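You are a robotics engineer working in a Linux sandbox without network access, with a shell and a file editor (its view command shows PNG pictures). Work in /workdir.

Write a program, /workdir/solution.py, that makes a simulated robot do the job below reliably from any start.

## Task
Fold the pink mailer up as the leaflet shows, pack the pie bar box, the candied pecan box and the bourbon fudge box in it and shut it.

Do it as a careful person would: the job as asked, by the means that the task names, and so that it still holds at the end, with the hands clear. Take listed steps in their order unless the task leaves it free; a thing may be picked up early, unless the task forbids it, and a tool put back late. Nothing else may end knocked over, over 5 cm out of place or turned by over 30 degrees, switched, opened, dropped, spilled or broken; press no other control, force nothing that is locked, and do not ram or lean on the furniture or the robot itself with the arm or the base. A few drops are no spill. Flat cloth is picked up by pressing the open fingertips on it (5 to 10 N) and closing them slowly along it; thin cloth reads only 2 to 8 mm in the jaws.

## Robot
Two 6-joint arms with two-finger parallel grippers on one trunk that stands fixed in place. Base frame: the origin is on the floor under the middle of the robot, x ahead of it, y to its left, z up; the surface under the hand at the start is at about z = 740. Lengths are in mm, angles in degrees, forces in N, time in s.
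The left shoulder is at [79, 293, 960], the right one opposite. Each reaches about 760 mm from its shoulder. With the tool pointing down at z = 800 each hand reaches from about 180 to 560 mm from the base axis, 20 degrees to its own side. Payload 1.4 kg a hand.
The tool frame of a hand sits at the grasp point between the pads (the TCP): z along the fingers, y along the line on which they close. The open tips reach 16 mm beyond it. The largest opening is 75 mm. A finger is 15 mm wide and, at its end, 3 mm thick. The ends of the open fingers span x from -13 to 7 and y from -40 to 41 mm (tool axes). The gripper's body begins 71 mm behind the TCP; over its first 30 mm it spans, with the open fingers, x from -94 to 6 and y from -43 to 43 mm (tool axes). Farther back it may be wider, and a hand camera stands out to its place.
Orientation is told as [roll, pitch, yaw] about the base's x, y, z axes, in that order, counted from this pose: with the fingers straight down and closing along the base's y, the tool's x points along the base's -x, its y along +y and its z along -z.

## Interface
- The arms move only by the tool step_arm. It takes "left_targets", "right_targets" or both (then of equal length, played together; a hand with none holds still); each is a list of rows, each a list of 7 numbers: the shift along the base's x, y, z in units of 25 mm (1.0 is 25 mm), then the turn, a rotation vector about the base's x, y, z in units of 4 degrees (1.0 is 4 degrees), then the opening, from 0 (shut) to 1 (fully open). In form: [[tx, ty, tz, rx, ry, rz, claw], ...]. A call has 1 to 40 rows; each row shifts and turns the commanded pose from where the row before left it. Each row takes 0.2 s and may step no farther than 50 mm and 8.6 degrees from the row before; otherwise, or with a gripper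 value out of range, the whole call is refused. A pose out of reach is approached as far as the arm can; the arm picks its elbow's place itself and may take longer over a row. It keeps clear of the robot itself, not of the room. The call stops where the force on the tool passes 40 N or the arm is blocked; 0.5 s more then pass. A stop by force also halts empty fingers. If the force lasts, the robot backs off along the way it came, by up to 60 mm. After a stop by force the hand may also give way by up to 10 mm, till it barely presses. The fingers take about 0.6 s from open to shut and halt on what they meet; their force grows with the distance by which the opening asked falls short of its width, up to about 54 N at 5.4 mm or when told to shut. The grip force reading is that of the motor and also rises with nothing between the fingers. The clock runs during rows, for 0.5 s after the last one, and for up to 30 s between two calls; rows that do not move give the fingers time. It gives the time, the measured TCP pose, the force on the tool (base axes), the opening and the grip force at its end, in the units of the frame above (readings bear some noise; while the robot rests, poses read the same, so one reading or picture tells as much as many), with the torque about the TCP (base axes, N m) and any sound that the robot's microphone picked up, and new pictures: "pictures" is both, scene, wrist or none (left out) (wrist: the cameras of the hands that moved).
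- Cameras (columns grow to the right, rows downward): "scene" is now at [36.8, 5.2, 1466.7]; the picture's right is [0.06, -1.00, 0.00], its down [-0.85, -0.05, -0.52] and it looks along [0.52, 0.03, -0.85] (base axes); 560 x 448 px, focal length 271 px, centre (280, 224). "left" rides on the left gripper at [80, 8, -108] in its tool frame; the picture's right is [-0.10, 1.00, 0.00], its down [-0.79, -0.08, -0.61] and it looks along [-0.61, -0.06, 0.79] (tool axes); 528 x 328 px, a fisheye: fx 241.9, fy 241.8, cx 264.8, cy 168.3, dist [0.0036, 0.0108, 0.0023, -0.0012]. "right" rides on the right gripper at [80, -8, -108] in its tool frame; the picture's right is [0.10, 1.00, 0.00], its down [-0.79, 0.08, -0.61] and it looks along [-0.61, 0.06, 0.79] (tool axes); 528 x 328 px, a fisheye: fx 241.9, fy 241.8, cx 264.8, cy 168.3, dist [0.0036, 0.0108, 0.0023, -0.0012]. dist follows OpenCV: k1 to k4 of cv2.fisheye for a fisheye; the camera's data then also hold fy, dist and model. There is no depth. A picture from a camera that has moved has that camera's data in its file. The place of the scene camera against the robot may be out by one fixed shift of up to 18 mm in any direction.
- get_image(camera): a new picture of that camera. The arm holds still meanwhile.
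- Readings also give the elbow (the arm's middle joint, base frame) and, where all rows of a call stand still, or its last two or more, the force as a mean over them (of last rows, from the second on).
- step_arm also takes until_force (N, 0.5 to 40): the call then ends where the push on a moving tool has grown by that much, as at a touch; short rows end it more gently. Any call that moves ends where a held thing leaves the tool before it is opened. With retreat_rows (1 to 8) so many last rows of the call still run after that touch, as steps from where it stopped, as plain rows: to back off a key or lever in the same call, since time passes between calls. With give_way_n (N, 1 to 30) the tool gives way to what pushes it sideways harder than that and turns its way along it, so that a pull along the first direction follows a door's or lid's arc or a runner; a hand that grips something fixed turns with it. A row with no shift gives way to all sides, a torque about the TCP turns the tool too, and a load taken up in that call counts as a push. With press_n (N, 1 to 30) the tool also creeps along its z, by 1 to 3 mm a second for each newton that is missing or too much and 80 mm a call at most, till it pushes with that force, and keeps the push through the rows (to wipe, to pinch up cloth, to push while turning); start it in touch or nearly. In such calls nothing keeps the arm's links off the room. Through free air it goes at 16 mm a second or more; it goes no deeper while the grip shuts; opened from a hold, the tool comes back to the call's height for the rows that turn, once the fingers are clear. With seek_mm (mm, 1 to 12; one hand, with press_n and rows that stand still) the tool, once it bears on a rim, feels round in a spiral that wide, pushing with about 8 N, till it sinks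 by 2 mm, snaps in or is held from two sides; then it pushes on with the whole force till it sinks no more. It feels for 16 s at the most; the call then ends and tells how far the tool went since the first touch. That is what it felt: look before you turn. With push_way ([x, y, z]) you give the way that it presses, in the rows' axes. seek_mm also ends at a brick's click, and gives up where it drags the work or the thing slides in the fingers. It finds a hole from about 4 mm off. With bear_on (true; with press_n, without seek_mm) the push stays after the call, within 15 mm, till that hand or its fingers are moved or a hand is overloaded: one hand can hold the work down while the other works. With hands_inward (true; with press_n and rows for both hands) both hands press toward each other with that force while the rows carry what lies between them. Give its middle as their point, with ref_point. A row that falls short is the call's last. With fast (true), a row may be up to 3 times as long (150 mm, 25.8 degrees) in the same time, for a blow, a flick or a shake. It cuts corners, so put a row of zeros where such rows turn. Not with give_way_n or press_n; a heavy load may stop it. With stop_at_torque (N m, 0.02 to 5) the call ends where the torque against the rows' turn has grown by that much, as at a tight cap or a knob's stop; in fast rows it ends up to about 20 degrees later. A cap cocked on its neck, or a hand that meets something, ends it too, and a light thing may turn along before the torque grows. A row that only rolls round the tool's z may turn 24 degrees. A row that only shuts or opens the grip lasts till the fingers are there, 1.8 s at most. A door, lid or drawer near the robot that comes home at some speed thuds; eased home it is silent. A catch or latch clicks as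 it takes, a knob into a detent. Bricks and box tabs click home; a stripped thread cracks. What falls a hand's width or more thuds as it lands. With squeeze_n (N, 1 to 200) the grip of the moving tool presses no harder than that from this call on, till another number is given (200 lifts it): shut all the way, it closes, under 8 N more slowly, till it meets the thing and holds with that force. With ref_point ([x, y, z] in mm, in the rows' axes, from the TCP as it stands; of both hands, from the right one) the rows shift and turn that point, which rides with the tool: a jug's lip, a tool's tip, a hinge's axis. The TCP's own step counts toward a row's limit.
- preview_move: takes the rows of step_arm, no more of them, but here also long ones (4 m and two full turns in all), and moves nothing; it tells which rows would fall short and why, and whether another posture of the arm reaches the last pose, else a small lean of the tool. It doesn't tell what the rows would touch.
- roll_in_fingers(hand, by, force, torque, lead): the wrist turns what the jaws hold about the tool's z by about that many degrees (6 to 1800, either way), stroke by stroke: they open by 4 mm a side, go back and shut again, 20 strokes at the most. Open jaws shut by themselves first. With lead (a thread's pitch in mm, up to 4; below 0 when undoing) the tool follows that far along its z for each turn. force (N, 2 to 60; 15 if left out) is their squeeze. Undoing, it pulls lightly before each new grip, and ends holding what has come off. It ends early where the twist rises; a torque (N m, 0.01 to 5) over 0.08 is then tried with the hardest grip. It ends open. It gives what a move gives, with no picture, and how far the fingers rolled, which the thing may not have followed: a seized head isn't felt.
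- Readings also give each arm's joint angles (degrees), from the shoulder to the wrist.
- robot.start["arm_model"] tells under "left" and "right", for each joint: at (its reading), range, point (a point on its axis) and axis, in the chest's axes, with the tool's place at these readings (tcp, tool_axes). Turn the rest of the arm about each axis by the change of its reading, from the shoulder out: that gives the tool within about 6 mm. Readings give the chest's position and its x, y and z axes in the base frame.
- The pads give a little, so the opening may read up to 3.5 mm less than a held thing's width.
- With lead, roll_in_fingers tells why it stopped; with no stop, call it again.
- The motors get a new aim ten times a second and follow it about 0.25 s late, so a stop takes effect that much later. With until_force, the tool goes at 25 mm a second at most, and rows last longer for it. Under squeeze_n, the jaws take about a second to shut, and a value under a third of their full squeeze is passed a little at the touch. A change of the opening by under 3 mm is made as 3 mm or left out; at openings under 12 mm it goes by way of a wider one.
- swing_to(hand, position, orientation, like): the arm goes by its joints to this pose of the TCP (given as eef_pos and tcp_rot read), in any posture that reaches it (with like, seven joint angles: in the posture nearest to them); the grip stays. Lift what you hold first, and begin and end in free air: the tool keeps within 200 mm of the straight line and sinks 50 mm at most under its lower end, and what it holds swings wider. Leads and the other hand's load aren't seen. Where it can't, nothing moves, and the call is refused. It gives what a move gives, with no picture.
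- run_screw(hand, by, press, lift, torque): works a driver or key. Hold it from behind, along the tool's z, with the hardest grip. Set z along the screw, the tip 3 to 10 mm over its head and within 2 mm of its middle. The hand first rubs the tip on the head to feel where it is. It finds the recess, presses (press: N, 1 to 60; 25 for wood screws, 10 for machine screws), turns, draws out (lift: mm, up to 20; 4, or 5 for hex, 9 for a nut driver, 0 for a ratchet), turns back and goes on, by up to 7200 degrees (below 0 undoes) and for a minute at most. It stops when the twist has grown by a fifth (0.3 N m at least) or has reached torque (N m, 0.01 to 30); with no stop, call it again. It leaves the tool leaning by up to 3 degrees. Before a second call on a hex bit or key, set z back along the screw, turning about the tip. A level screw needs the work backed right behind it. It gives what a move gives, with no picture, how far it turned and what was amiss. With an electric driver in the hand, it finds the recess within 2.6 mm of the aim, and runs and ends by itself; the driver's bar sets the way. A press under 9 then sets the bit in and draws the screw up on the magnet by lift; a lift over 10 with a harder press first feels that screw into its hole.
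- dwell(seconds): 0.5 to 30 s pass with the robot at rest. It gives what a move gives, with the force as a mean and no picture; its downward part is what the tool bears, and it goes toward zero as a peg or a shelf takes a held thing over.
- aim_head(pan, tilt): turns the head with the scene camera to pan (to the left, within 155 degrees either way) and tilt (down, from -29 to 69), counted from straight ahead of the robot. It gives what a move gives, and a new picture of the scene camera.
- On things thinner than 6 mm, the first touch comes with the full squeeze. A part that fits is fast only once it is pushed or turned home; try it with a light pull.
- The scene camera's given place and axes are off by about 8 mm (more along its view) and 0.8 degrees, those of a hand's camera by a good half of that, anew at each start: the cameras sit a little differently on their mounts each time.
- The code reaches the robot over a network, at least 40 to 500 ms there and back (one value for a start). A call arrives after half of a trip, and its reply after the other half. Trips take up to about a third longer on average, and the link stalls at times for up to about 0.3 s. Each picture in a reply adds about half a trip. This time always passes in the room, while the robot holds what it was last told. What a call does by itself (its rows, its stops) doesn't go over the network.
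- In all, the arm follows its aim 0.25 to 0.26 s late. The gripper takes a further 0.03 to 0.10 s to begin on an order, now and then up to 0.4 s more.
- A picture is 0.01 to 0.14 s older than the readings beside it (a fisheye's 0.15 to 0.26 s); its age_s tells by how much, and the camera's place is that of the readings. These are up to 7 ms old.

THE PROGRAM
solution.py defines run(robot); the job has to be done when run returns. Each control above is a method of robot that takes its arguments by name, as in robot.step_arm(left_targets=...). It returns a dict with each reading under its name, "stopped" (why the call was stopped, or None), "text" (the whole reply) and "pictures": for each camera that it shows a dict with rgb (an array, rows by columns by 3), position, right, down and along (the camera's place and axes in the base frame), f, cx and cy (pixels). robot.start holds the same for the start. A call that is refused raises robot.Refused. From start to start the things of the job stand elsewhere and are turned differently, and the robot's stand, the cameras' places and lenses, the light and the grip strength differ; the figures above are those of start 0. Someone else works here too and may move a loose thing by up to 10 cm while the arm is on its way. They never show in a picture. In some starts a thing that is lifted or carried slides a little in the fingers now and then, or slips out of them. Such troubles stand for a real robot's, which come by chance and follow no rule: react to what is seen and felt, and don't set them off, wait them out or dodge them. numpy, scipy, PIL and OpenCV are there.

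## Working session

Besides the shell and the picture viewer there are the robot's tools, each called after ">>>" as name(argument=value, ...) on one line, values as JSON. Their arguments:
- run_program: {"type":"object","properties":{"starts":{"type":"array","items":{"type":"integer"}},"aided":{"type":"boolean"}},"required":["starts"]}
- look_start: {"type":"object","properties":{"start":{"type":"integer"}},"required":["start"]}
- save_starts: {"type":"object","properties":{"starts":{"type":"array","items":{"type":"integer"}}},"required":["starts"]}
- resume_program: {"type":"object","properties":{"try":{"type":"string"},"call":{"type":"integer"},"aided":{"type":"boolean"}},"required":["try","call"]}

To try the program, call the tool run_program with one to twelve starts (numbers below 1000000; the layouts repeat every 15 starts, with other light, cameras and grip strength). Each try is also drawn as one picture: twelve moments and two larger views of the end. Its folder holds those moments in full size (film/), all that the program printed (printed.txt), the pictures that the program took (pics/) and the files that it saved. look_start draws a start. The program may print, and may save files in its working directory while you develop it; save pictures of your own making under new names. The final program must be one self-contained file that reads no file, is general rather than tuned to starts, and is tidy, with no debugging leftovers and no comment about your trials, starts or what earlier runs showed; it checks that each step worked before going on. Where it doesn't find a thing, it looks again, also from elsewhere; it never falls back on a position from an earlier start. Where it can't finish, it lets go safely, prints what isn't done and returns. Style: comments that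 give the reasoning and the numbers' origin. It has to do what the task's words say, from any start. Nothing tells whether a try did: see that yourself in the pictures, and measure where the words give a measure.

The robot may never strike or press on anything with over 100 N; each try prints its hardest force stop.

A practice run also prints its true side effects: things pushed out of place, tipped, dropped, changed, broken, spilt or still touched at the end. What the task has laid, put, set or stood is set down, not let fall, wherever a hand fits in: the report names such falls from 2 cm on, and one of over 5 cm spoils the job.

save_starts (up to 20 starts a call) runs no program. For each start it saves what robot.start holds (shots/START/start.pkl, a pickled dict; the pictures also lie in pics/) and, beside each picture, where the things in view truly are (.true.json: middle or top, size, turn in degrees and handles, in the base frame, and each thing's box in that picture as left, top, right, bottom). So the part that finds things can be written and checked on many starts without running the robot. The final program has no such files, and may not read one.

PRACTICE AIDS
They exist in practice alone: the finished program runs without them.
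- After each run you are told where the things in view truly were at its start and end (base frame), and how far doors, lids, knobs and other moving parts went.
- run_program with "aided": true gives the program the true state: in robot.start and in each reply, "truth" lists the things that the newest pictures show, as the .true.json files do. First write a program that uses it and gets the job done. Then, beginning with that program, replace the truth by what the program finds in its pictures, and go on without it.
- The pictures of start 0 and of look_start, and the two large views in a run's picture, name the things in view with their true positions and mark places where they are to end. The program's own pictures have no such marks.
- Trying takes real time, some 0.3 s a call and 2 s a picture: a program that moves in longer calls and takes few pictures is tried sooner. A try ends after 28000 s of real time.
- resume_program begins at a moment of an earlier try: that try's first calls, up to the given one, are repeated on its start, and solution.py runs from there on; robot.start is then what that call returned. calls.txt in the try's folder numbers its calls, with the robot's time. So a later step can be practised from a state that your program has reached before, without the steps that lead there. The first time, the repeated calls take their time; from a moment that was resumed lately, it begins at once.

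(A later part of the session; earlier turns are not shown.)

```bash
cd /workdir; cat dev/core.py
```

```text
import numpy as np, cv2, pickle
from scipy.spatial.transform import Rotation as Rot
np.set_printoptions(precision=1, suppress=True, linewidth=200)
def V(*a): return np.array(a, float)
def unit(v): return np.asarray(v, float) / np.linalg.norm(v)
def rv(v): return cv2.Rodrigues(np.radians(np.asarray(v, float)))[0]
def torv(R): return np.degrees(Rot.from_matrix(R).as_rotvec())
def cos(a): return np.cos(np.radians(a))
def sin(a): return np.sin(np.radians(a))
R0 = np.diag([-1., 1., -1.]); UP = V(0, 0, 1)
def rpy(r, p, y): return Rot.from_euler('xyz', [r, p, y], degrees=True).as_matrix() @ R0
def torpy(R): return Rot.from_matrix(R @ R0).as_euler('xyz', degrees=True)
SIDE = {'left': 1, 'right': -1}; HAND = {1: 'left', -1: 'right'}
TIP = V(1, 0, 16); TABLE = 740.; CARD = 2.6
KQ = V(300, 350, 400, 13, 15, 9)

def _panels():
    P = {'base': (None, None, None, [(-64, -103), (64, -103), (64, 103), (-64, 103)]),
         'fw': ('base', (-64, 0), (-1, 0), [(-64, -100), (-64, 100), (-127, 100), (-127, 12), (-119, 7), (-117, 0), (-119, -7), (-127, -12), (-127, -100)]),
         'bw': ('base', (64, 0), (1, 0), [(64, -100), (127, -100), (127, 100), (64, 100)]),
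         'lid': ('bw', (127, 0), (1, 0), [(127, -93), (251, -93), (251, 93), (127, 93)]),
         'tuck': ('lid', (251, 0), (1, 0), [(251, -87), (290, -87), (303, -78), (308, -62), (308, 62), (303, 78), (290, 87), (251, 87)])}
    for s, n in ((1, 'L'), (-1, 'R')):
        m = lambda pts: [(x, s * y) for x, y in pts]
        ear = [(66, 100), (125, 100), (122, 133), (110, 158), (66, 158)]
        P[n + 'fe'] = ('fw', (0, s * 100), (0, s), m([(-x, y) for x, y in ear]))
        P[n + 'be'] = ('bw', (0, s * 100), (0, s), m(ear))
        P[n + 'wing'] = ('lid', (0, s * 92), (0, s), m([(128, 92), (248, 92), (227, 146), (190, 146), (175, 142), (155, 130), (138, 113)]))
        P[n + 'out'] = ('base', (0, s * 103), (0, s), m([(-64, 103), (64, 103), (64, 166), (-64, 166)]))
        P[n + 'top'] = (n + 'out', (0, s * 166), (0, s), m([(-62, 166), (62, 166), (62, 173), (-62, 173)]))
        P[n + 'in'] = (n + 'top', (0, s * 173), (0, s), m([(-60, 173), (60, 173), (58, 233), (-58, 233)]))
    return P
PANELS = _panels()
class Box:
    def __init__(s, x=0, y=0, yaw=0):
        s.pose = V(x, y, yaw); s.ang = {k: 0. for k in PANELS if k != 'base'}
    @property
    def Z(s): return rv([0, 0, s.pose[2]])
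    def W(s, *p): return V(s.pose[0], s.pose[1], TABLE) + s.Z @ V(*p).reshape(3)
    def local(s, p): return s.Z.T @ (p - s.W(0, 0, 0))
    def frames(s, ang=None):
        ang = {**s.ang, **(ang or {})}; T = {}
        for k, (par, h, d, _) in PANELS.items():
            if par is None: T[k] = (np.eye(3), V(0, 0, CARD / 2)); continue
            R, t = T[par]; Q = rv(V(d[1], -d[0], 0) * ang[k]); h = V(*h, 0)
            T[k] = (R @ Q, t + R @ (h - Q @ h))
        return T
    def at(s, k, x, y, z=0., **ang):
        R, t = s.frames(ang)[k]; return R @ V(x, y, z) + t

class Arm:
    def __init__(s, start, h):
        m = start['arm_model'][h]; use = [i for i, r in enumerate(m['range']) if r[1] > r[0]]
        s.use = use
        C = np.array(start['chest axes'], float).T; o = np.array(start['chest position'], float)
        s.q0 = np.array(m['at'])[use]; s.lim = np.array(m['range'])[use]
        s.pt = np.array(m['point'])[use] @ C.T + o
        s.ax = np.array(m['axis'])[use] @ C.T; s.ax /= np.linalg.norm(s.ax, axis=1, keepdims=True)
        s.p0 = C @ m['tcp'] + o; s.R0 = Rot.from_matrix(C @ np.array(m['tool_axes']).T).as_matrix()
    def fk(s, q):
        R = np.eye(3); t = np.zeros(3); pts = []; axs = []
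        for a, p, d in zip(s.ax, s.pt, np.radians(q - s.q0)):
            pts.append(R @ p + t); axs.append(R @ a)
            Q = cv2.Rodrigues(a * d)[0]
            t = t + R @ (p - Q @ p); R = R @ Q
        return R @ s.p0 + t, R @ s.R0, np.array(pts), np.array(axs)
    def ik(s, p, R, q):
        q = np.array(q, float)
        for _ in range(40):
            pp, RR, pts, axs = s.fk(q)
            e = np.r_[p - pp, 200 * cv2.Rodrigues(R @ RR.T)[0].ravel()]
            if np.linalg.norm(e) < .05: break
            J = np.vstack([np.cross(axs, pp - pts).T, 200 * axs.T])
            d = np.degrees(np.linalg.solve(J.T @ J + 25 * np.eye(6), J.T @ e))
            q = np.clip(q + d * min(1, 20 / abs(d).max()), s.lim[:, 0], s.lim[:, 1])
        return q, np.linalg.norm(e)

class Way:
    """tip point p (base frame), tool axes R, opening w (mm), finger f (0: between), force F on the work"""
    def __init__(s, p, R, w=0., f=0, F=(0, 0, 0), ang=None):
        s.p = np.array(p, float); s.R = R; s.w = w; s.f = f; s.F = np.array(F, float); s.ang = ang or {}; s.c = np.zeros(3)
    def tcp(s): return s.p - s.R @ (TIP + V(0, s.f * s.w / 2, 0))
    def but(s, d=(0, 0, 0), **kw):
        o = Way(s.p + d, s.R, s.w, s.f, s.F); o.c = s.c; o.__dict__.update(kw); o.F = np.array(o.F, float); return o

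SHORT = {'lid': 'lid', 'tuck flap': 'tuck', 'front wall': 'fw', 'back wall': 'bw'}
for sd in ('left', 'right'):
    for a, b_ in (('inner wall', 'in'), ('wall top', 'top'), ('outer wall', 'out'), ('lid wing', 'wing'), ('back ear', 'be'), ('front ear', 'fe')): SHORT[sd + ' ' + a] = sd[0].upper() + b_
RESUME = None
class Halt(Exception): pass
class Bot:
    def __init__(s, robot):
        s.robot = robot; s.r = robot.start; s.log = []; s.n = 0; s.T = {}; s.last = {}; s.clicks = 0; s.box = Box(); s.nom = 0; s.dry = type(robot).__name__ == 'Fake'
        s.arm = {h: Arm(robot.start, h) for h in SIDE}
        s.cmd = {h: [s.pos(h), s.rot(h), float(np.clip(s.r[h + '_width'], 0, 75))] for h in SIDE}
        s.note(s.r, True)
        if RESUME:
            s.n = RESUME['n']
            if not s.dry: s.cmd = {h: [V(*c[0]), np.array(c[1]), c[2]] for h, c in RESUME['cmd'].items()}
            s.box.ang.update(RESUME['ang']); s.box.pose = V(*RESUME['pose']); s.T.update(RESUME['T'])
        if s.dry: robot.bot = s
    def note(s, r, first=False):
        if s.dry and not first: return
        for t in r.get('truth', []):
            s.T[t['name']] = t
            if t['name'] == 'pink mailer' and t['tilt'] < 8: s.box.pose = V(*t['centre'][:2], (t['yaw'] + 270) % 360 - 180)
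            if 'now' in t: s.box.ang[SHORT[t['name'][12:]]] = t['now']
    def expect(s, pose=None, **ang):
        if s.dry:
            s.box.ang.update(ang)
            if pose is not None: s.box.pose = V(*pose)
    def pos(s, h): return np.array(s.r[h + '_eef_pos'], float)
    def rot(s, h): return rpy(*s.r[h + '_tcp_rot'])
    def F(s, h): return np.array(s.r[h + '_ft_force'], float)
    def q(s, h): return np.array(s.r[h + '_joint angles'], float)[s.arm[h].use]
    def tip(s, h, f=0): return s.pos(h) + s.rot(h) @ (TIP + V(0, f * s.r[h + '_width'] / 2, 0))
    def here(s, h): return Way(s.tip(h), s.rot(h), s.cmd[h][2])
    def way(s, p, R, w=0., f=0, F=(0, 0, 0), **ang):
        return Way(s.box.W(p), rv([0, 0, s.box.pose[2] - s.nom]) @ R, w, f, s.box.Z @ V(*F), ang)
    def tr(s):
        o = ''
        for t in s.r.get('truth', []):
            if t['name'] == 'pink mailer': o += f"M{t['centre'][0]:.0f},{t['centre'][1]:.0f},{t['yaw']+90:.0f}" + (f",t{t['tilt']}" if t['tilt'] else '') + ' '
        return o + ' '.join(sorted(f"{SHORT[t['name'][12:]]}={t['now']:.0f}" for t in s.r.get('truth', []) if 'now' in t and abs(t['now']) > 1.5))
    def show(s, tag, hands):
        o = f"{s.n} {tag} "
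        f = lambda v: ','.join(f'{x:.0f}' for x in v)
        if not s.dry:
            for h in hands: o += f"{h[0]}[{f(s.box.local(s.tip(h)))}]F[{f(s.F(h))}] "
            o += s.tr()
        print(o, *[l[:130] for l in s.r['text'].split('\n') if ' hand' in l or 'sound' in l or 'heard' in l or 'click' in l])
    def command(s, h, w, q):
        A = s.arm[h]; p, R = w.tcp(), w.R
        if not w.F.any() or s.dry: return p, R, q
        q, e = A.ik(p, R, q)
        p1, R1, pts, axs = A.fk(q)
        tau = np.cross(axs, (w.p + R @ w.c - pts) / 1000) @ w.F
        p2, R2, _, _ = A.fk(q + np.degrees(tau / KQ))
        return p + p2 - p1, R2 @ R1.T @ R, q
    def go(s, tag='', step=25, ang=6, hold=0, quiet=False, may_stop=False, **kw):
        tg = {h: (t if isinstance(t, list) else [t]) for h in SIDE if (t := kw.pop(h, None)) is not None}
        kw = {a: v for a, v in kw.items() if v is not None}; s.tag = tag
        seg = []; s.last.update({h: t[-1] for h, t in tg.items()})
        angs = []; rows = {h: [] for h in tg}; q = {h: s.q(h) for h in tg}
        for k in range(max(len(t) for t in tg.values())):
            N = 1; d = {}
            for h, ts in tg.items():
                w = ts[min(k, len(ts) - 1)]
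                p, R, q[h] = s.command(h, w, q[h])
                d[h] = (p - s.cmd[h][0], torv(R @ s.cmd[h][1].T), s.cmd[h][2], w.w)
                N = max(N, int(np.ceil(np.linalg.norm(d[h][0]) / step)), int(np.ceil(np.linalg.norm(d[h][1]) / ang)))
                s.cmd[h] = [p, R, w.w]
            new = {n: v for ts in tg.values() for n, v in ts[min(k, len(ts) - 1)].ang.items()}; old = {**s.box.ang, **(angs[-1] if angs else {})}
            angs += [{**old, **{n: old[n] + (v - old[n]) * (i + 1) / N for n, v in new.items()}} for i in range(N)]
            seg += [k] * N
            for h, (a, b, g0, g) in d.items():
                rows[h] += [list(map(float, np.r_[a / N / 25, b / N / 4, np.clip((g0 + (g - g0) * (i + 1) / N) / 75, 0, 1)])) for i in range(N)]
        for h in rows: rows[h] += [[0, 0, 0, 0, 0, 0, float(s.cmd[h][2] / 75)]] * hold
        N = len(rows[h])
        for k in range(0, N, 40):
            kk = dict(kw)
            if s.dry: kk['angs'] = angs[k:k + 40]
            if k + 40 < N: kk.pop('pictures', None)
            s.r = s.robot.step_arm(**{h + '_targets': v[k:k + 40] for h, v in rows.items()}, **kk); s.n += 1
            s.clicks += s.r['text'].count('click')
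            if s.r['stopped'] or 'out of reach' in s.r['text']: break
        s.note(s.r)
        bad = s.r['stopped'] or 'out of reach' in s.r['text']
        if bad or not quiet: s.show(tag, tg)
        if bad:
            for h in (SIDE if s.r['stopped'] else tg): s.cmd[h][:2] = s.pos(h), s.rot(h)
        s.keep(s.r, tag)
        if 'held thing' in (s.r['stopped'] or ''):
            k = seg[min(len(seg) - 1, k + int(s.r['stopped'].split('row ')[1].split()[0]) - 1)]
            rest = {h: t[min(k, len(t) - 1):] for h, t in tg.items()}
            return s.go(tag, step, ang, hold, quiet, may_stop, **{**s.last, **rest}, **kw)
        if bad and not may_stop: raise Halt(tag)
        return not bad
    def pic(s, cam, tag=''):
        r = s.robot.get_image(camera=cam); s.n += 1; s.keep(r, tag); s.note(r); return r
    def keep(s, r, tag):
        d = dict(r); d['n'] = s.n; d['tag'] = tag; d['cmd'] = {h: list(c) for h, c in s.cmd.items()}; s.log.append(d)
    def save(s):
        if not s.dry: pickle.dump(s.log, open('log.pkl', 'wb'))

def run(robot):
    b = Bot(robot)
    try: job(b)
    except Halt as e: print('HALT', e)
    finally: b.save()
```

```bash
cd /workdir; cat dev/ops.py
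```

```text
def lean(s, tilt, fwd=0, yaw=0):
    """tool of hand s leaning out to its own side by tilt, pointing ahead by fwd; yaw>0 turns it inward"""
    return rv([-s * tilt, -fwd, 0]) @ rv([0, 0, -s * yaw]) @ R0
def wrap(a): return (a + 180) % 360 - 180
def both(f): return {HAND[s]: f(s) for s in (1, -1)}

EDGE = 275
SPOTS = [(x, s * y) for x, y in ((-92, 128), (92, 128), (207, 120), (280, 45), (0, 205), (0, 135), (-95, 55), (190, 45)) for s in (1, -1)]
def drag_tool(s, p): return lean(s, 8 + max(0, 100 - s * p[1]) / 8, np.interp(p[0], [400, 600], [0, 25]))
def plan_stroke(b, goal):
    p0 = b.box.pose; C = V(50, 0, 0); c0, c1 = b.box.W(C), Box(*goal).W(C); full = wrap(goal[2] - p0[2]) * 1.12
    T = np.linspace(0, 1, 9); best = (-1e9,)
    for turn in {np.clip(full, -m, m) for m in (75, 55, 35, 15)}:
        path = np.array([[c0 + t * (c1 - c0) + rv([0, 0, t * turn]) @ (b.box.W(*p, CARD) - c0) for t in T] for p in SPOTS])
        ok = {s: (path[..., 0].min(1) > max(EDGE + 10, 280)) & (np.linalg.norm(path[..., :2] - (60, s * 300), axis=2).max(1) < 560) & (path[..., 0].max(1) < 580) for s in (1, -1)}
        for i in np.flatnonzero(ok[1]):
            for j in np.flatnonzero(ok[-1]):
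                d = path[i] - path[j]; span = np.linalg.norm(d[0])
                score = abs(turn) + min(span, 400) / 3 + d[:, 1].min() / 20
                if d[:, 1].min() > 160 and score > best[0]: best = (score, {1: path[i], -1: path[j]}, turn)
    return best[1], (*(c1 - rv([0, 0, p0[2] + best[2] / 1.12]) @ C)[:2], p0[2] + best[2] / 1.12)
def drag(b, goal, N=6):
    for stroke in range(7):
        if np.linalg.norm(b.box.pose[:2] - goal[:2]) < 18 and abs(wrap(b.box.pose[2] - goal[2])) < 5: return
        P, end = plan_stroke(b, goal)
        W = lambda s, k, F=(0, 0, 0): Way(P[s][k], drag_tool(s, P[s][k]), F=F)
        b.go('over', quiet=True, **both(lambda s: [W(s, 0).but(25 * UP)]))
        b.go('press', step=10, hold=1, quiet=True, **both(lambda s: W(s, 0, -N * UP)))
        b.blind = 1
        b.go('drag', step=14, hold=1, quiet=True, **both(lambda s: [W(s, k, N * (.5 * unit(P[s][k] - P[s][k - 1]) - UP)) for k in range(1, 9)]))
        b.expect(end)
        b.go('up', step=12, pictures='scene', **both(lambda s: [Way(b.tip(HAND[s]) + z * UP, W(s, 8).R) for z in (3, 35)]))
        b.blind = 0
    raise Halt('drag')

def hold(b, s, x, y, R, N=16, w=0, side=(0, 0)):
    h = HAND[s]
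    b.go('hold over', quiet=True, **{h: b.way((x, y, 25), R, w)})
    b.go('hold touch', step=10, hold=1, quiet=True, **{h: b.way((x, y, CARD), R, w, F=(0, 0, -3))})
    p = b.box.local(b.tip(h))
    b.go('hold', step=8, **{h: b.way((p[0], p[1], CARD), R, w, F=(*side, -N))})

class Arc:
    def __init__(s, c, o, n=UP): s.c, s.o, s.n = V(*c), V(*o), V(*n)
    def d(s, t): return s.o * cos(t) + s.n * sin(t)
    def m(s, t): return s.n * cos(t) - s.o * sin(t)
    def at(s, t, r, back=0): return s.c + r * s.d(t) - back * s.m(t)

def catch(b, s, A, r, R, N):
    """outer finger of hand s pushes the flap's edge with N; returns the arc through the fingertip"""
    h = HAND[s]; e = A.at(0, r); o = A.o; w = 44; f = s
    b.go('edge over', quiet=True, **{h: b.way(e + 11 * o + 15 * UP, R, w, f)})
    b.go('edge touch', step=6, hold=1, **{h: b.way(e + 11 * o, R, w, f, F=(0, 0, -7))})
    z0 = (b.F(h)[2] - 7) / 2.2 if not b.dry else 0
    e = e + z0 * UP
    b.go('edge push', step=5, hold=1, **{h: [b.way(e - 4 * o, R, w, f, F=-5 * o - 8 * UP), b.way(e - 5 * o, R, w, f, F=-N * o - 11 * UP)]})
    off = (b.box.local(b.tip(h, f)) - e) @ o
    if not b.dry: print('   z0 %.1f off %.1f dz %.1f' % (z0, off, b.tip(h, f)[2] - TABLE - z0))
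    if abs(off + 6) > 12: raise Halt('no catch')
    return Arc(A.c + o * off + z0 * UP, o)

def prise(b, s, name, A0, r, stages, P, N, step, fwd=10):
    """first pass: friction lift of a flat flap"""
    h = HAND[s]; R = rv([0, 0, 10 * s]) @ lean(s, 9, fwd); b.touching = (name,)
    for attempt in range(4):
        A = catch(b, s, A0, r, R, P)
        W = lambda t: b.way(A.at(t, r), R, 44, s, F=-A.d(t) * P + A.m(t) * N * min(1, t / 8))
        for k, T in enumerate(stages):
            b.go('prise', step=step * (1 + k * .7), **{h: [W(t) for t in T]})
            slip = np.linalg.norm(b.tip(h, s) - W(T[-1]).p) > 18
            if slip: break
        t = T[-1]
        b.go('prise off', step=12, pictures='both', **{h: [b.way(A.at(t, r + 5) + 5 * UP, R, 44, s), b.way(A.at(t, r + 25) + 5 * UP, R, 44, s)]})
        if b.dry or b.box.ang[name] > 2.5: return
    raise Halt('prise')

def via(b, s, *ways, **kw): b.go('via', quiet=True, **{HAND[s]: list(ways)}, **kw)
def rise(b, s, dz=40): return Way(b.tip(HAND[s]) + dz * UP, b.rot(HAND[s]), b.cmd[HAND[s]][2])
def unload(b, s): return Way(b.tip(HAND[s]) + 3 * UP, b.rot(HAND[s]), b.cmd[HAND[s]][2])

def need(b, name, lo):
    if not b.dry and b.box.ang[name] < lo: raise Halt('need ' + name)

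def fold_tuck(b):
    RH = lean(1, 25, 8)
    b.go('', quiet=True, right=b.way((320, 0, 40), lean(-1, 10, 10), 44, -1), left=b.way((100, -10, 50), RH))
    hold(b, 1, 102, -10, RH, 17, side=(-3, 0)); b.blind = 1
    prise(b, -1, 'lid', Arc((127, 0, 0), (1, 0, 0)), 181, ((0, 5, 10), (17, 24, 29)), P=9, N=1.7, step=5)
    b.blind = 0; b.touching = ('tuck',)
    A = Arc((251, 0, 1), (1, 0, 0))
    R = lambda t: lean(-1, np.interp(t, [30, 112, 165], [52, 40, 20]), 8)
    def W(t, N=1): return b.way(A.at(t, 42, 2), R(t), 44, -1, F=N * (A.m(t) * 6 - A.d(t) * np.interp(t, [100, 120, 150], [0, 2, 1])), tuck=t)
    via(b, -1, b.way((335, 0, 40), R(0), 44, -1), b.way((325, 0, 9), R(0), 44, -1), b.way((295, 0, 8), R(0), 44, -1))
    via(b, 1, unload(b, 1), rise(b, 1, 25))
    RH = lean(1, 48, 10); hold(b, 1, 203, 0, RH, 16)
    b.go('tuck', right=[W(t) for t in np.linspace(15, 112, 7)], step=12, hold=1, pictures='both'); need(b, 'tuck', 80)
    b.go('back', right=[W(t, 0) for t in (95, 75)] + [b.way((300, 0, 45), R(60), 44, -1, tuck=57)], step=15, quiet=True)
    via(b, 1, unload(b, 1), b.way((150, 0, 30), RH), b.way((-86, -10, 40), lean(1, 25, 8)), pictures='scene')

def under_lid(t): return rv([0, 0, np.interp(t, [90, 130], [-18, 0])]) @ lean(-1, np.interp(t, [5, 30, 80, 150], [52, 72, 62, 22]), np.interp(t, [90, 150], [0, 12]))

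def rock(b):
    RH = lean(1, 25, 8); hold(b, 1, -86, -10, RH, 15)
    b.touching = ('tuck', 'lid', 'bw'); R = under_lid
    A = Arc((-64, -15, 1), (1, 0, 0))
    via(b, -1, b.way((290, -15, 20), R(0)), b.way((275, -15, 8), R(0)), b.way((245, -15, 8), R(0))); b.blind = 1
    b.go('rock', right=[b.way(A.at(t, r), R(t), F=A.m(t)) for t, r in ((2, 303), (5, 294), (10, 290), (20, 288), (30, 280), (40, 265), (50, 250), (58, 240))], step=12, hold=1, pictures='both'); need(b, 'fw', 20)
    b.go('rock back', right=[b.way(A.at(t, r), R(t)) for t, r in ((45, 262), (30, 285), (15, 300), (8, 320))] + [b.way((310, -15, 50), R(0))], step=30, pictures='scene')
    via(b, 1, unload(b, 1), rise(b, 1, 45), pictures='scene'); b.blind = 0; b.expect(fw=16, lid=10)

def fold_front(b):
    RH = lean(-1, 42, 12); Y = 5
    A = Arc((-64, Y, 1), (-1, 0, 0))
    R = lambda t: lean(1, np.interp(t, [30, 118, 150], [52, 38, 42]), 10)
    b.go('', quiet=True, right=[b.way((290, -15, 110), lean(-1, 45, 10)), b.way((60, -15, 70), RH)], left=[b.way((-150, Y + 20, 50), R(0), 44, 1)])
    hold(b, -1, 10, -5, RH, 16)
    b.touching = ('fw',)
    def W(t, N=1): return b.way(A.at(t, 47, np.interp(t, [110, 140], [2, 4])) + V(0, 20, 0), R(t), np.interp(t, [112, 140], [44, 0]), 1, F=N * (A.m(t) * 5 - A.d(t) * np.interp(t, [100, 120, 150], [0, 2, 1])), fw=t)
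    via(b, 1, b.way((-142, Y + 20, 8), R(0), 44, 1), b.way((-116, Y + 20, 8), R(0), 44, 1))
    b.go(f'crank', left=[W(t) for t in np.linspace(20, 112, 7)], step=10, hold=1, pictures='scene'); need(b, 'fw', 90)
    b.go(f'crank', left=[W(t) for t in (126, 140, 152)], step=10, hold=1, pictures='scene')
    b.go(f'press', left=[W(162, 3.6)], step=6, hold=2, pictures='both')
    b.go(f'ease', left=[W(155, 2.6)], step=6, pictures='both')
    return [W(t, 0).but(w=0) for t in (145, 125, 105, 85)] + [b.way((-120, Y, 60), R(90), fw=84), b.way((-220, Y, 100), R(90))]

def fold_back(b, leave):
    b.touching = ('tuck', 'lid', 'bw', 'fw'); R = under_lid
    A = Arc((64, 0, 1), (1, 0, 0))
    def W(t, N=1): r = np.interp(t, [58, 82, 112], [165, 88, 50]); return b.way(A.at(t, r, 4), R(t), F=N * (A.m(t) * 300 / r - A.d(t) * np.interp(t, [105, 125, 150], [0, 1.5, 1])), bw=t)
    via(b, -1, unload(b, -1), b.way((60, 0, 70), lean(-1, 42, 12)), b.way((290, 0, 110), R(0)), b.way((320, 0, 60), R(0)), b.way((290, 0, 20), R(0)), b.way((275, 0, 8), R(0)), b.way((245, 0, 8), R(0)), pictures='scene')
    for T in ((4, 12, 24, 36, 47, 58), (64, 70, 76, 82), (92, 102, 112, 120), (132, 142, 152)):
        b.go(f'crank{T[-1]}', right=[W(t) for t in T], step=14, hold=1, pictures='scene'); need(b, 'bw', T[-1] - 30)
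    b.go('leave', left=leave, step=15, pictures='scene')
    b.go(f'press', right=[W(163, 3)], step=6, hold=2, pictures='both')
    b.go(f'back', right=[W(t, 0) for t in (145, 125, 110, 95, 79)] + [W(79, 0).but(b.box.Z @ V(40, 0, 0))], step=15, hold=1, pictures='scene'); b.expect(bw=84, lid=0)

def carry(b, s, goal):
    need(b, 'fw', 50)
    h = HAND[s]; t = b.box.ang['fw']; A = Arc((-64, 62 * s, 1), (-1, 0, 0)); b.nom = -90; R = lean(1, 90 - t - 2, 5 if s > 0 else 8); b.touching = ('fw',)
    via(b, s, b.way(A.at(t, 115), R, 40), b.way(A.at(t, 38), R, 40))
    b.go('pinch', hold=2, squeeze_n=25, **{h: b.way(A.at(t, 38), R, 0)})
    p0 = b.box.pose.copy(); ways = []
    for k in np.linspace(0, 1, 7)[1:]:
        b.box.pose = p0 + k * V(*(goal[:2] - p0[:2]), wrap(goal[2] - p0[2])); ways.append(b.way(A.at(t, 38) + 2 * UP, R, 0))
    b.blind = 1; b.go('turn', step=12, ang=4, hold=1, pictures='scene', **{h: ways}); b.blind = 0
    via(b, s, b.here(h).but(w=40), b.here(h).but(w=40), b.way(A.at(t, 115), R, 40), Way((330, s * 260, 900), lean(s, 15)), squeeze_n=200, pictures='scene')
    b.nom = 0

def turn(b):
    via(b, -1, Way((350, -340, 900), lean(-1, 15, 10)))
    carry(b, 1, V(400, 30, -22)); carry(b, -1, V(430, 0, 0))

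def fold_ears(b, s, last=False):
    h = HAND[s]; n = 'LR'[s < 0]; RH = lean(-s, 20, 28)
    b.go('', quiet=True, **{h: [b.way((-110, s * 190, 150), lean(s, 35, 15)), b.way((-110, s * 170, 40), lean(s, 55, 15))], HAND[-s]: [b.way((-35, -s * 70, 130), RH), b.way((-15, -s * 25, 70), RH)]})
    hold(b, -s, -10, -s * 20, RH, 16)
    for e, wall, ear in ((-1, 'fw', n + 'fe'), (1, 'bw', n + 'be')):
        b.touching = (ear,); t0 = b.box.ang[ear]
        tw = min(90, b.box.ang[wall] + 6); A = Arc((e * (64 + 17 * cos(tw)), s * 100, 3 + 17 * sin(tw)), (0, s, 0), (-e * sin(tw), 0, cos(tw)))
        def R(t): return rv([0, 0, s * (15 if e < 0 else np.interp(t, [0, 70, 150], [22, 22, 40]))]) @ lean(s, 54)
        def W(t, N=2): return b.way(A.at(t, 44, np.interp(t, [0, 60, 120], [9, 5, 7])) + 3 * UP * (t < 30), R(t), F=A.m(t) * N, **{ear: t})
        start = b.way(A.at(min(t0, 0), 44) + V(e * 32, 0, 0), R(0))
        via(b, s, *([] if e < 0 else [b.way((20, s * 180, 30), R(0)), b.way((92, s * 175, 22), R(0))]), start)
        for T in ((t0, 20, 40, 60, 80), (100, 120, 140, 162)):
            b.go(ear, step=12, hold=1, pictures='both', **{h: [W(t) for t in T]})
        b.go('back', step=18, pictures='both', **{h: [W(t, 0) for t in (140, 120, 100, 80)] + [b.way((e * 20, s * 150, 30), R(80))]})
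        if last:
            b.touching = (ear, wall); P = lambda x, y, **k: b.way((e * x, s * y, 28), R(0), **k)
            b.go('upright', step=20, hold=1, pictures='both', **{h: [P(92, 135), P(92, 86), P(66, 86, F=(-2 * e, 0, 0), **{wall: 90})]})
            via(b, s, P(88, 90, **{wall: 83}), P(88, 135), pictures='scene')
    b.go('', quiet=True, pictures='scene', **{h: [b.here(h).but(b.box.Z @ V(0, s * 20, 20)), b.way((0, s * 200, 130), lean(s, 30, 15))]})

def crease_side(b, s):
    h = HAND[s]; n = 'LR'[s < 0]; b.touching = (n + 'in', n + 'top', n + 'out')
    R1 = lambda tilt, yaw=10: rv([0, 0, yaw * s]) @ lean(s, tilt, 10); P = 12; r = 65
    A = catch(b, s, Arc((-25, s * 168, 0), (0, s, 0)), r, R1(9), P)
    W = lambda t: b.way(A.at(t, r), R1(9), 44, s, F=-A.d(t) * P + A.m(t) * 3 * min(1, t / 10))
    b.go('prise', step=3, **{h: [W(t) for t in (0, 7, 14)]})
    b.go('prise', step=4, pictures='both', **{h: [W(t) for t in (22, 30, 38)]})
    A = Arc(A.c + 4 * A.o, A.o); r = 60
    b.go('prise', step=5, pictures='both', **{h: [W(t) for t in (50, 60, 70)]})
    b.go('prise', step=5, pictures='both', **{h: [W(t) for t in (80, 90, 100)]})
    b.go('off', step=15, pictures='both', **{h: [b.way(A.at(100, r + 8), R1(9), 44, s), b.way(A.at(80, r + 25), R1(9), 44, s), b.way((-25, s * 250, 80), R1(20, 0))]})
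    flatten(b, s)

def flatten(b, s):
    h = HAND[s]; n = 'LR'[s < 0]; b.touching = (n + 'in', n + 'top', n + 'out')
    need(b, n + 'in', 5)
    A = Arc((-10, s * 172, 4), (0, s, 0)); R = lambda t: lean(s, np.interp(t, [60, 110], [32, 42]), 22)
    via(b, s, b.way((-10, s * 245, 45), R(0)), b.way((-10, s * 232, 32), R(0)))
    b.go('edge', step=8, hold=1, pictures='both', **{h: [b.way((-10, s * 205, 33), R(0), F=(0, -2 * s, -1)), b.way((-10, s * 175, 35), R(90), F=(0, -3 * s, -1))]})
    need(b, n + 'in', 45)
    b.go('fold', step=10, hold=1, pictures='both', **{h: [b.way(A.at(t, 34, 4), R(t), F=A.m(t) * 4) for t in (110, 130, 148, 162)]})
    b.go('back', step=15, hold=1, pictures='both', **{h: [b.way(A.at(t, 38, 6), R(t)) for t in (135, 110, 85)] + [b.way((-10, s * 220, 40), R(90))]})
    b.blind = 0

def lift_side(b, s):
    h = HAND[s]; n = 'LR'[s < 0]; b.touching = (n + 'in', n + 'top', n + 'out'); X = -8
    A = Arc((X, s * 103, 1), (0, s, 0)); R = lambda tilt: square(s, tilt, 30)
    def W(t, w, up=40): d = 92 + t * .3; return b.way(A.at(t, 70) + up * A.d(d), R(90 - d), w, F=A.m(t) * 3 * (t > 0), **{n + 'out': t, n + 'in': d - t - 11})
    via(b, s, b.way((X, s * 215, 90), R(10), 40), W(0, 40, 85), W(0, 40))
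    b.go('pinch', hold=2, squeeze_n=15, **{h: W(0, 0)})
    b.go('lift', step=8, hold=1, pictures='both', **{h: [W(t, 0) for t in (15, 30, 45)]})
    b.go('let go', step=12, pictures='both', squeeze_n=200, **{h: [b.here(h).but(w=40), b.way((X, s * 145, 75), R(0), 60), b.way((X, s * 150, 115), R(5), 60, **{n + 'out': 20, n + 'in': 85})]})

def track(b, s, ways, tag, gain=.8, most=40, **kw):
    """follows the ways one by one; what the fingertip lags is added to the next command"""
    h = HAND[s]; off = np.zeros(3)
    for w in ways:
        b.go(tag, hold=1, may_stop=True, **{h: w.but(off)}, **kw)
        if b.r['stopped'] and 'held thing' not in b.r['stopped']: raise Halt(tag)
        if b.r['stopped']: b.go(tag, hold=1, may_stop=True, **{h: w.but(off)}, **kw)
        e = w.tcp() - b.pos(h); z = b.rot(h)[:, 2]; e = e - .6 * z * (e @ z)
        off = off + gain * e; off *= min(1, most / max(np.linalg.norm(off), 1e-6))
        if not b.dry: print('    w %.1f g %.0f' % (b.r[h + '_width'], b.r[h + '_gripper_force']), 'err', b.box.Z.T @ (b.pos(h) - w.tcp()))

def square(s, tilt, fwd): return rv([-s * tilt, 0, 0]) @ rv([0, -fwd, 0]) @ R0

def raise_side(b, s):
    h = HAND[s]; n = 'LR'[s < 0]; b.touching = (n + 'in', n + 'top', n + 'out'); X = 28; w = 54
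    R = square(s, 57, 38); A = Arc((X, s * 103, 1), (0, s, 0))
    via(b, s, b.way((X - 10, s * 240, 100), square(s, 30, 30), w, s), b.way((X, s * 225, 17), R, w, s), pictures='both')
    b.go('raise', step=10, hold=1, pictures='both', **{h: b.way((X, s * 158, 17), R, w, s, F=(0, -2 * s, 0), **{n + 'out': 30, n + 'in': 105})})
    b.go('raise', step=8, hold=1, pictures='both', **{h: [b.way(A.at(t, 49, 2), R, w, s, F=A.m(t) * 3, **{n + 'out': max(t, 35), n + 'in': max(80, 140 - t)}) for t in (30, 45, 60)]})
    b.go('up', step=8, hold=1, pictures='both', **{h: [b.way(A.at(75, 48, 2), R, w, s, F=A.m(75) * 4), b.way((X, s * 105, 47), R, w, s, F=(0, -6 * s, 0), **{n + 'out': 90})]})
    need(b, n + 'out', 85)

def roll_side(b, s):
    h = HAND[s]; n = 'LR'[s < 0]; b.touching = (n + 'in', n + 'top', n + 'out', n + 'fe', n + 'be'); X = 34
    W = lambda tilt, w, z=36, N=7, D=1: b.way((X, s * 105, z), square(s, tilt, np.interp(tilt, [0, 50], [47, 38])), w, s, F=(1, -N * s, -D))
    for T in (((50, 60, 42), (42, 57), (31, 47)), ((19, 36), (8, 24))):
        b.go('roll', step=6, ang=3, hold=1, pictures='both', **{h: [W(*t) for t in T]})
        print('    w %.1f g %.0f' % (b.r[h + '_width'], b.r[h + '_gripper_force']))

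def press_side(b, s):
    h = HAND[s]; n = 'LR'[s < 0]; b.blind = 1; b.clicks = 0
    W = lambda z, D, w=0, N=2: b.way((36, s * 100, z), square(s, 0, 48), w, F=(2, -N * s, -D)).but(c=V(12, 0, -86))
    def go(tag, *w, **k): b.go(tag, step=5, ang=3, hold=1, pictures='both', **{h: list(w)}, **k); print('    w %.1f g %.0f' % (b.r[h + '_width'], b.r[h + '_gripper_force']), b.r[h + '_tcp_rot'])
    go('shut', W(34, 0, 0, 5), squeeze_n=8)
    D = 8
    for k in range(8):
        go('press', W(24, D))
        F = b.F(h)[2]
        if b.clicks or F > 32: break
        D += np.clip((34 - F) / 2.5, 2.5, 7)
    b.go('off', step=12, pictures='both', squeeze_n=200, **{h: [W(34, 0), W(34, 0, 36, 0), W(110, 0, 36, 0).but(b.box.Z @ V(-20, 0, 0))]}); b.blind = 0

def fold_side(b, s):
    n = 'LR'[s < 0]
    crease_side(b, s); b.expect(**{n + 'in': 87, n + 'top': 11}); lift_side(b, s); raise_side(b, s); roll_side(b, s); press_side(b, s); b.expect(**{n + 'in': 90, n + 'top': 90, n + 'out': 90})

def tip_box(b, s):
    h = HAND[s]; t = b.box.ang['fw']; A = Arc((-64, 55 * s, 1), (-1, 0, 0)); R = lean(s, 0, 90 - t, 90); b.touching = ('fw',)
    via(b, s, b.way(A.at(t, 115), R, 40), b.way(A.at(t, 38), R, 40))
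    b.go('pinch', hold=2, squeeze_n=200, **{h: b.way(A.at(t, 38), R, 0)})
    c = V(0, s * 103, 0)
    def W(a): Q = rv([-s * a, 0, 0]); return b.way(c + Q @ (A.at(t, 38) - c) + UP * min(a, 30) * .5, Q @ R)
    T = [W(a) for a in (0, 15, 30, 45, 60)]; b.blind = 1
    b.go('tip', step=15, ang=5, hold=2, pictures='both', **{h: T[1:]})
    b.go('tip back', step=15, ang=5, hold=1, pictures='scene', **{h: T[-2::-1]}); b.blind = 0
    via(b, s, b.here(h).but(w=40), b.here(h).but(w=40), b.way(A.at(t, 115), R, 40), pictures='scene'); b.expect(**{'LR'[s < 0] + 'out': 20})

def stand_side(b, s):
    h = HAND[s]; n = 'LR'[s < 0]; b.touching = (n + 'in', n + 'top', n + 'out'); X = 5
    R = lambda tilt=55: square(s, tilt, 25); A = Arc((X, s * 103, 1), (0, s, 0))
    via(b, s, b.way((X - 10, s * 275, 120), square(s, 30, 25)), b.way((X, s * 262, 15), R()), b.way((X, s * 215, 15), R()), pictures='both')
    W = lambda t, w: b.way(A.at(t, 100, 2), R(), w, -s, F=A.m(t) * 1.5, **{n + 'out': max(t + 10, 20)})
    b.go('raise', step=12, hold=1, pictures='both', **{h: [W(12, 0), W(30, 0), W(50, 20), W(70, 62), W(88, 64)]})
    b.go('up', step=8, hold=1, pictures='both', **{h: [b.way((X, s * 105, 46), R(), 64, s, F=(0, -6 * s, 0), **{n + 'out': 90, n + 'top': 45})]})
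    need(b, n + 'out', 85)
    W = lambda tilt, w, z=34, N=7, D=1: b.way((X, s * 105, z), square(s, tilt, 25), w, s, F=(1, -N * s, -D)); b.blind = 1
    for T in (((48, 62, 40), (42, 57)), ((31, 47),), ((19, 36, 30),), ((8, 24, 26),), ((0, 14, 24),), ((0, 0, 22, 2),)):
        b.go('roll', step=6, ang=3, hold=2, pictures='both', **{h: [W(*t) for t in T]})
        print('    w %.1f g %.0f' % (b.r[h + '_width'], b.r[h + '_gripper_force']))
    b.go('off', step=12, pictures='both', **{h: [b.here(h).but(w=36), b.here(h).but(w=36), b.here(h).but(80 * UP, w=36)]}); b.blind = 0

def fold_wing(b, s, wait=8):
    h = HAND[s]; n = 'LR'[s < 0] + 'wing'; b.touching = (n, 'lid'); lam = -15
    def W(y, d, w, t=0, F=(0, 0), yaw=0):
        R = rv([0, 0, s * yaw]) @ rv([0, 12, 0]) @ lean(s, 66, 0, 90)
        return b.way(b.box.at('lid', 189, s * y, d, lid=lam), R, w, 1 if R[0, 1] < 0 else -1, F=(-F[0], -s * F[1], 0), **{n: t, 'lid': lam if d > -20 else -25})
    via(b, s, b.way((20, s * 200, 150), lean(s, 45, 15, 45)), W(185, -25, 0, yaw=20), W(165, -38, 0, yaw=20), W(132, -38, 0, yaw=20))
    b.go(n, step=12, hold=1, pictures='both', **{h: [W(132, -8, 0, 0, (2, 0), 15), W(130, 7, 10, 20, (3, 1), 10), W(122, 22, 30, 40, (2, 1.5), 5), W(112, 31, 50, 60, (1, 2))]})
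    b.go(n, step=12, hold=1, pictures='both', **{h: [W(100, 33, 64, 78, (0, 2)), W(82, 33, 64, 105, (0, 2))]})
    b.go(n, step=12, hold=3, pictures='both', **{h: [W(80, 35, 38, 108, (0, 2)), W(70, 27, 30, 130, (0, 2)), W(66, 15, 18, 155, (0, 1)), W(65, 2, 0, 175)]})
    print('    w %.1f g %.0f' % (b.r[h + '_width'], b.r[h + '_gripper_force']))
    b.go('set', hold=wait * 5, pictures='wrist', **{h: W(65, 2, 0, 175)})
    b.go('back', step=14, pictures='both', **{h: [W(66, 20, 30, 150), W(80, 33, 60, 110), W(105, 33, 64, 95), W(160, 33, 64, 95), b.way((0, s * 200, 150), lean(s, 45, 15, 45), lid=-25)]})

def move_box(b, s, goal):
    h = HAND[s]; t = b.box.ang['fw']; A = Arc((-64, 45 * s, 1), (-1, 0, 0)); R = lean(s, 10, 90 - t, 90); b.touching = ('fw',)
    via(b, s, b.way(A.at(t, 115), R, 40), b.way(A.at(t, 38), R, 40))
    b.go('pinch', hold=2, squeeze_n=40, **{h: b.way(A.at(t, 38), R, 0)})
    p0 = b.box.pose.copy(); ways = []
    for k in np.linspace(0, 1, 4)[1:]:
        b.box.pose = p0 + k * V(*(goal[:2] - p0[:2]), wrap(goal[2] - p0[2])); ways.append(b.way(A.at(t, 38) + 2 * UP, R, 0))
    b.blind = 1; b.go('move', step=12, ang=4, hold=1, pictures='scene', **{h: ways}); b.blind = 0
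    via(b, s, b.here(h).but(w=40), b.here(h).but(w=40), b.way(A.at(t, 115), R, 40), squeeze_n=200, pictures='scene')
def enter(b, s):
    RH = lean(s, 10, 20); via(b, s, b.way((-40, s * 110, 140), RH), b.way((-35, s * 15, 110), RH), b.way((-12, s * 10, 60), RH)); hold(b, s, 0, s * 10, RH, 13)
def leave(b, s):
    RH = lean(s, 10, 20); via(b, s, unload(b, s), b.way((-12, s * 10, 60), RH), b.way((-40, s * 20, 120), RH), b.way((-50, s * 220, 150), lean(s, 25, 15)), pictures='scene'); b.last.pop(HAND[s])
```

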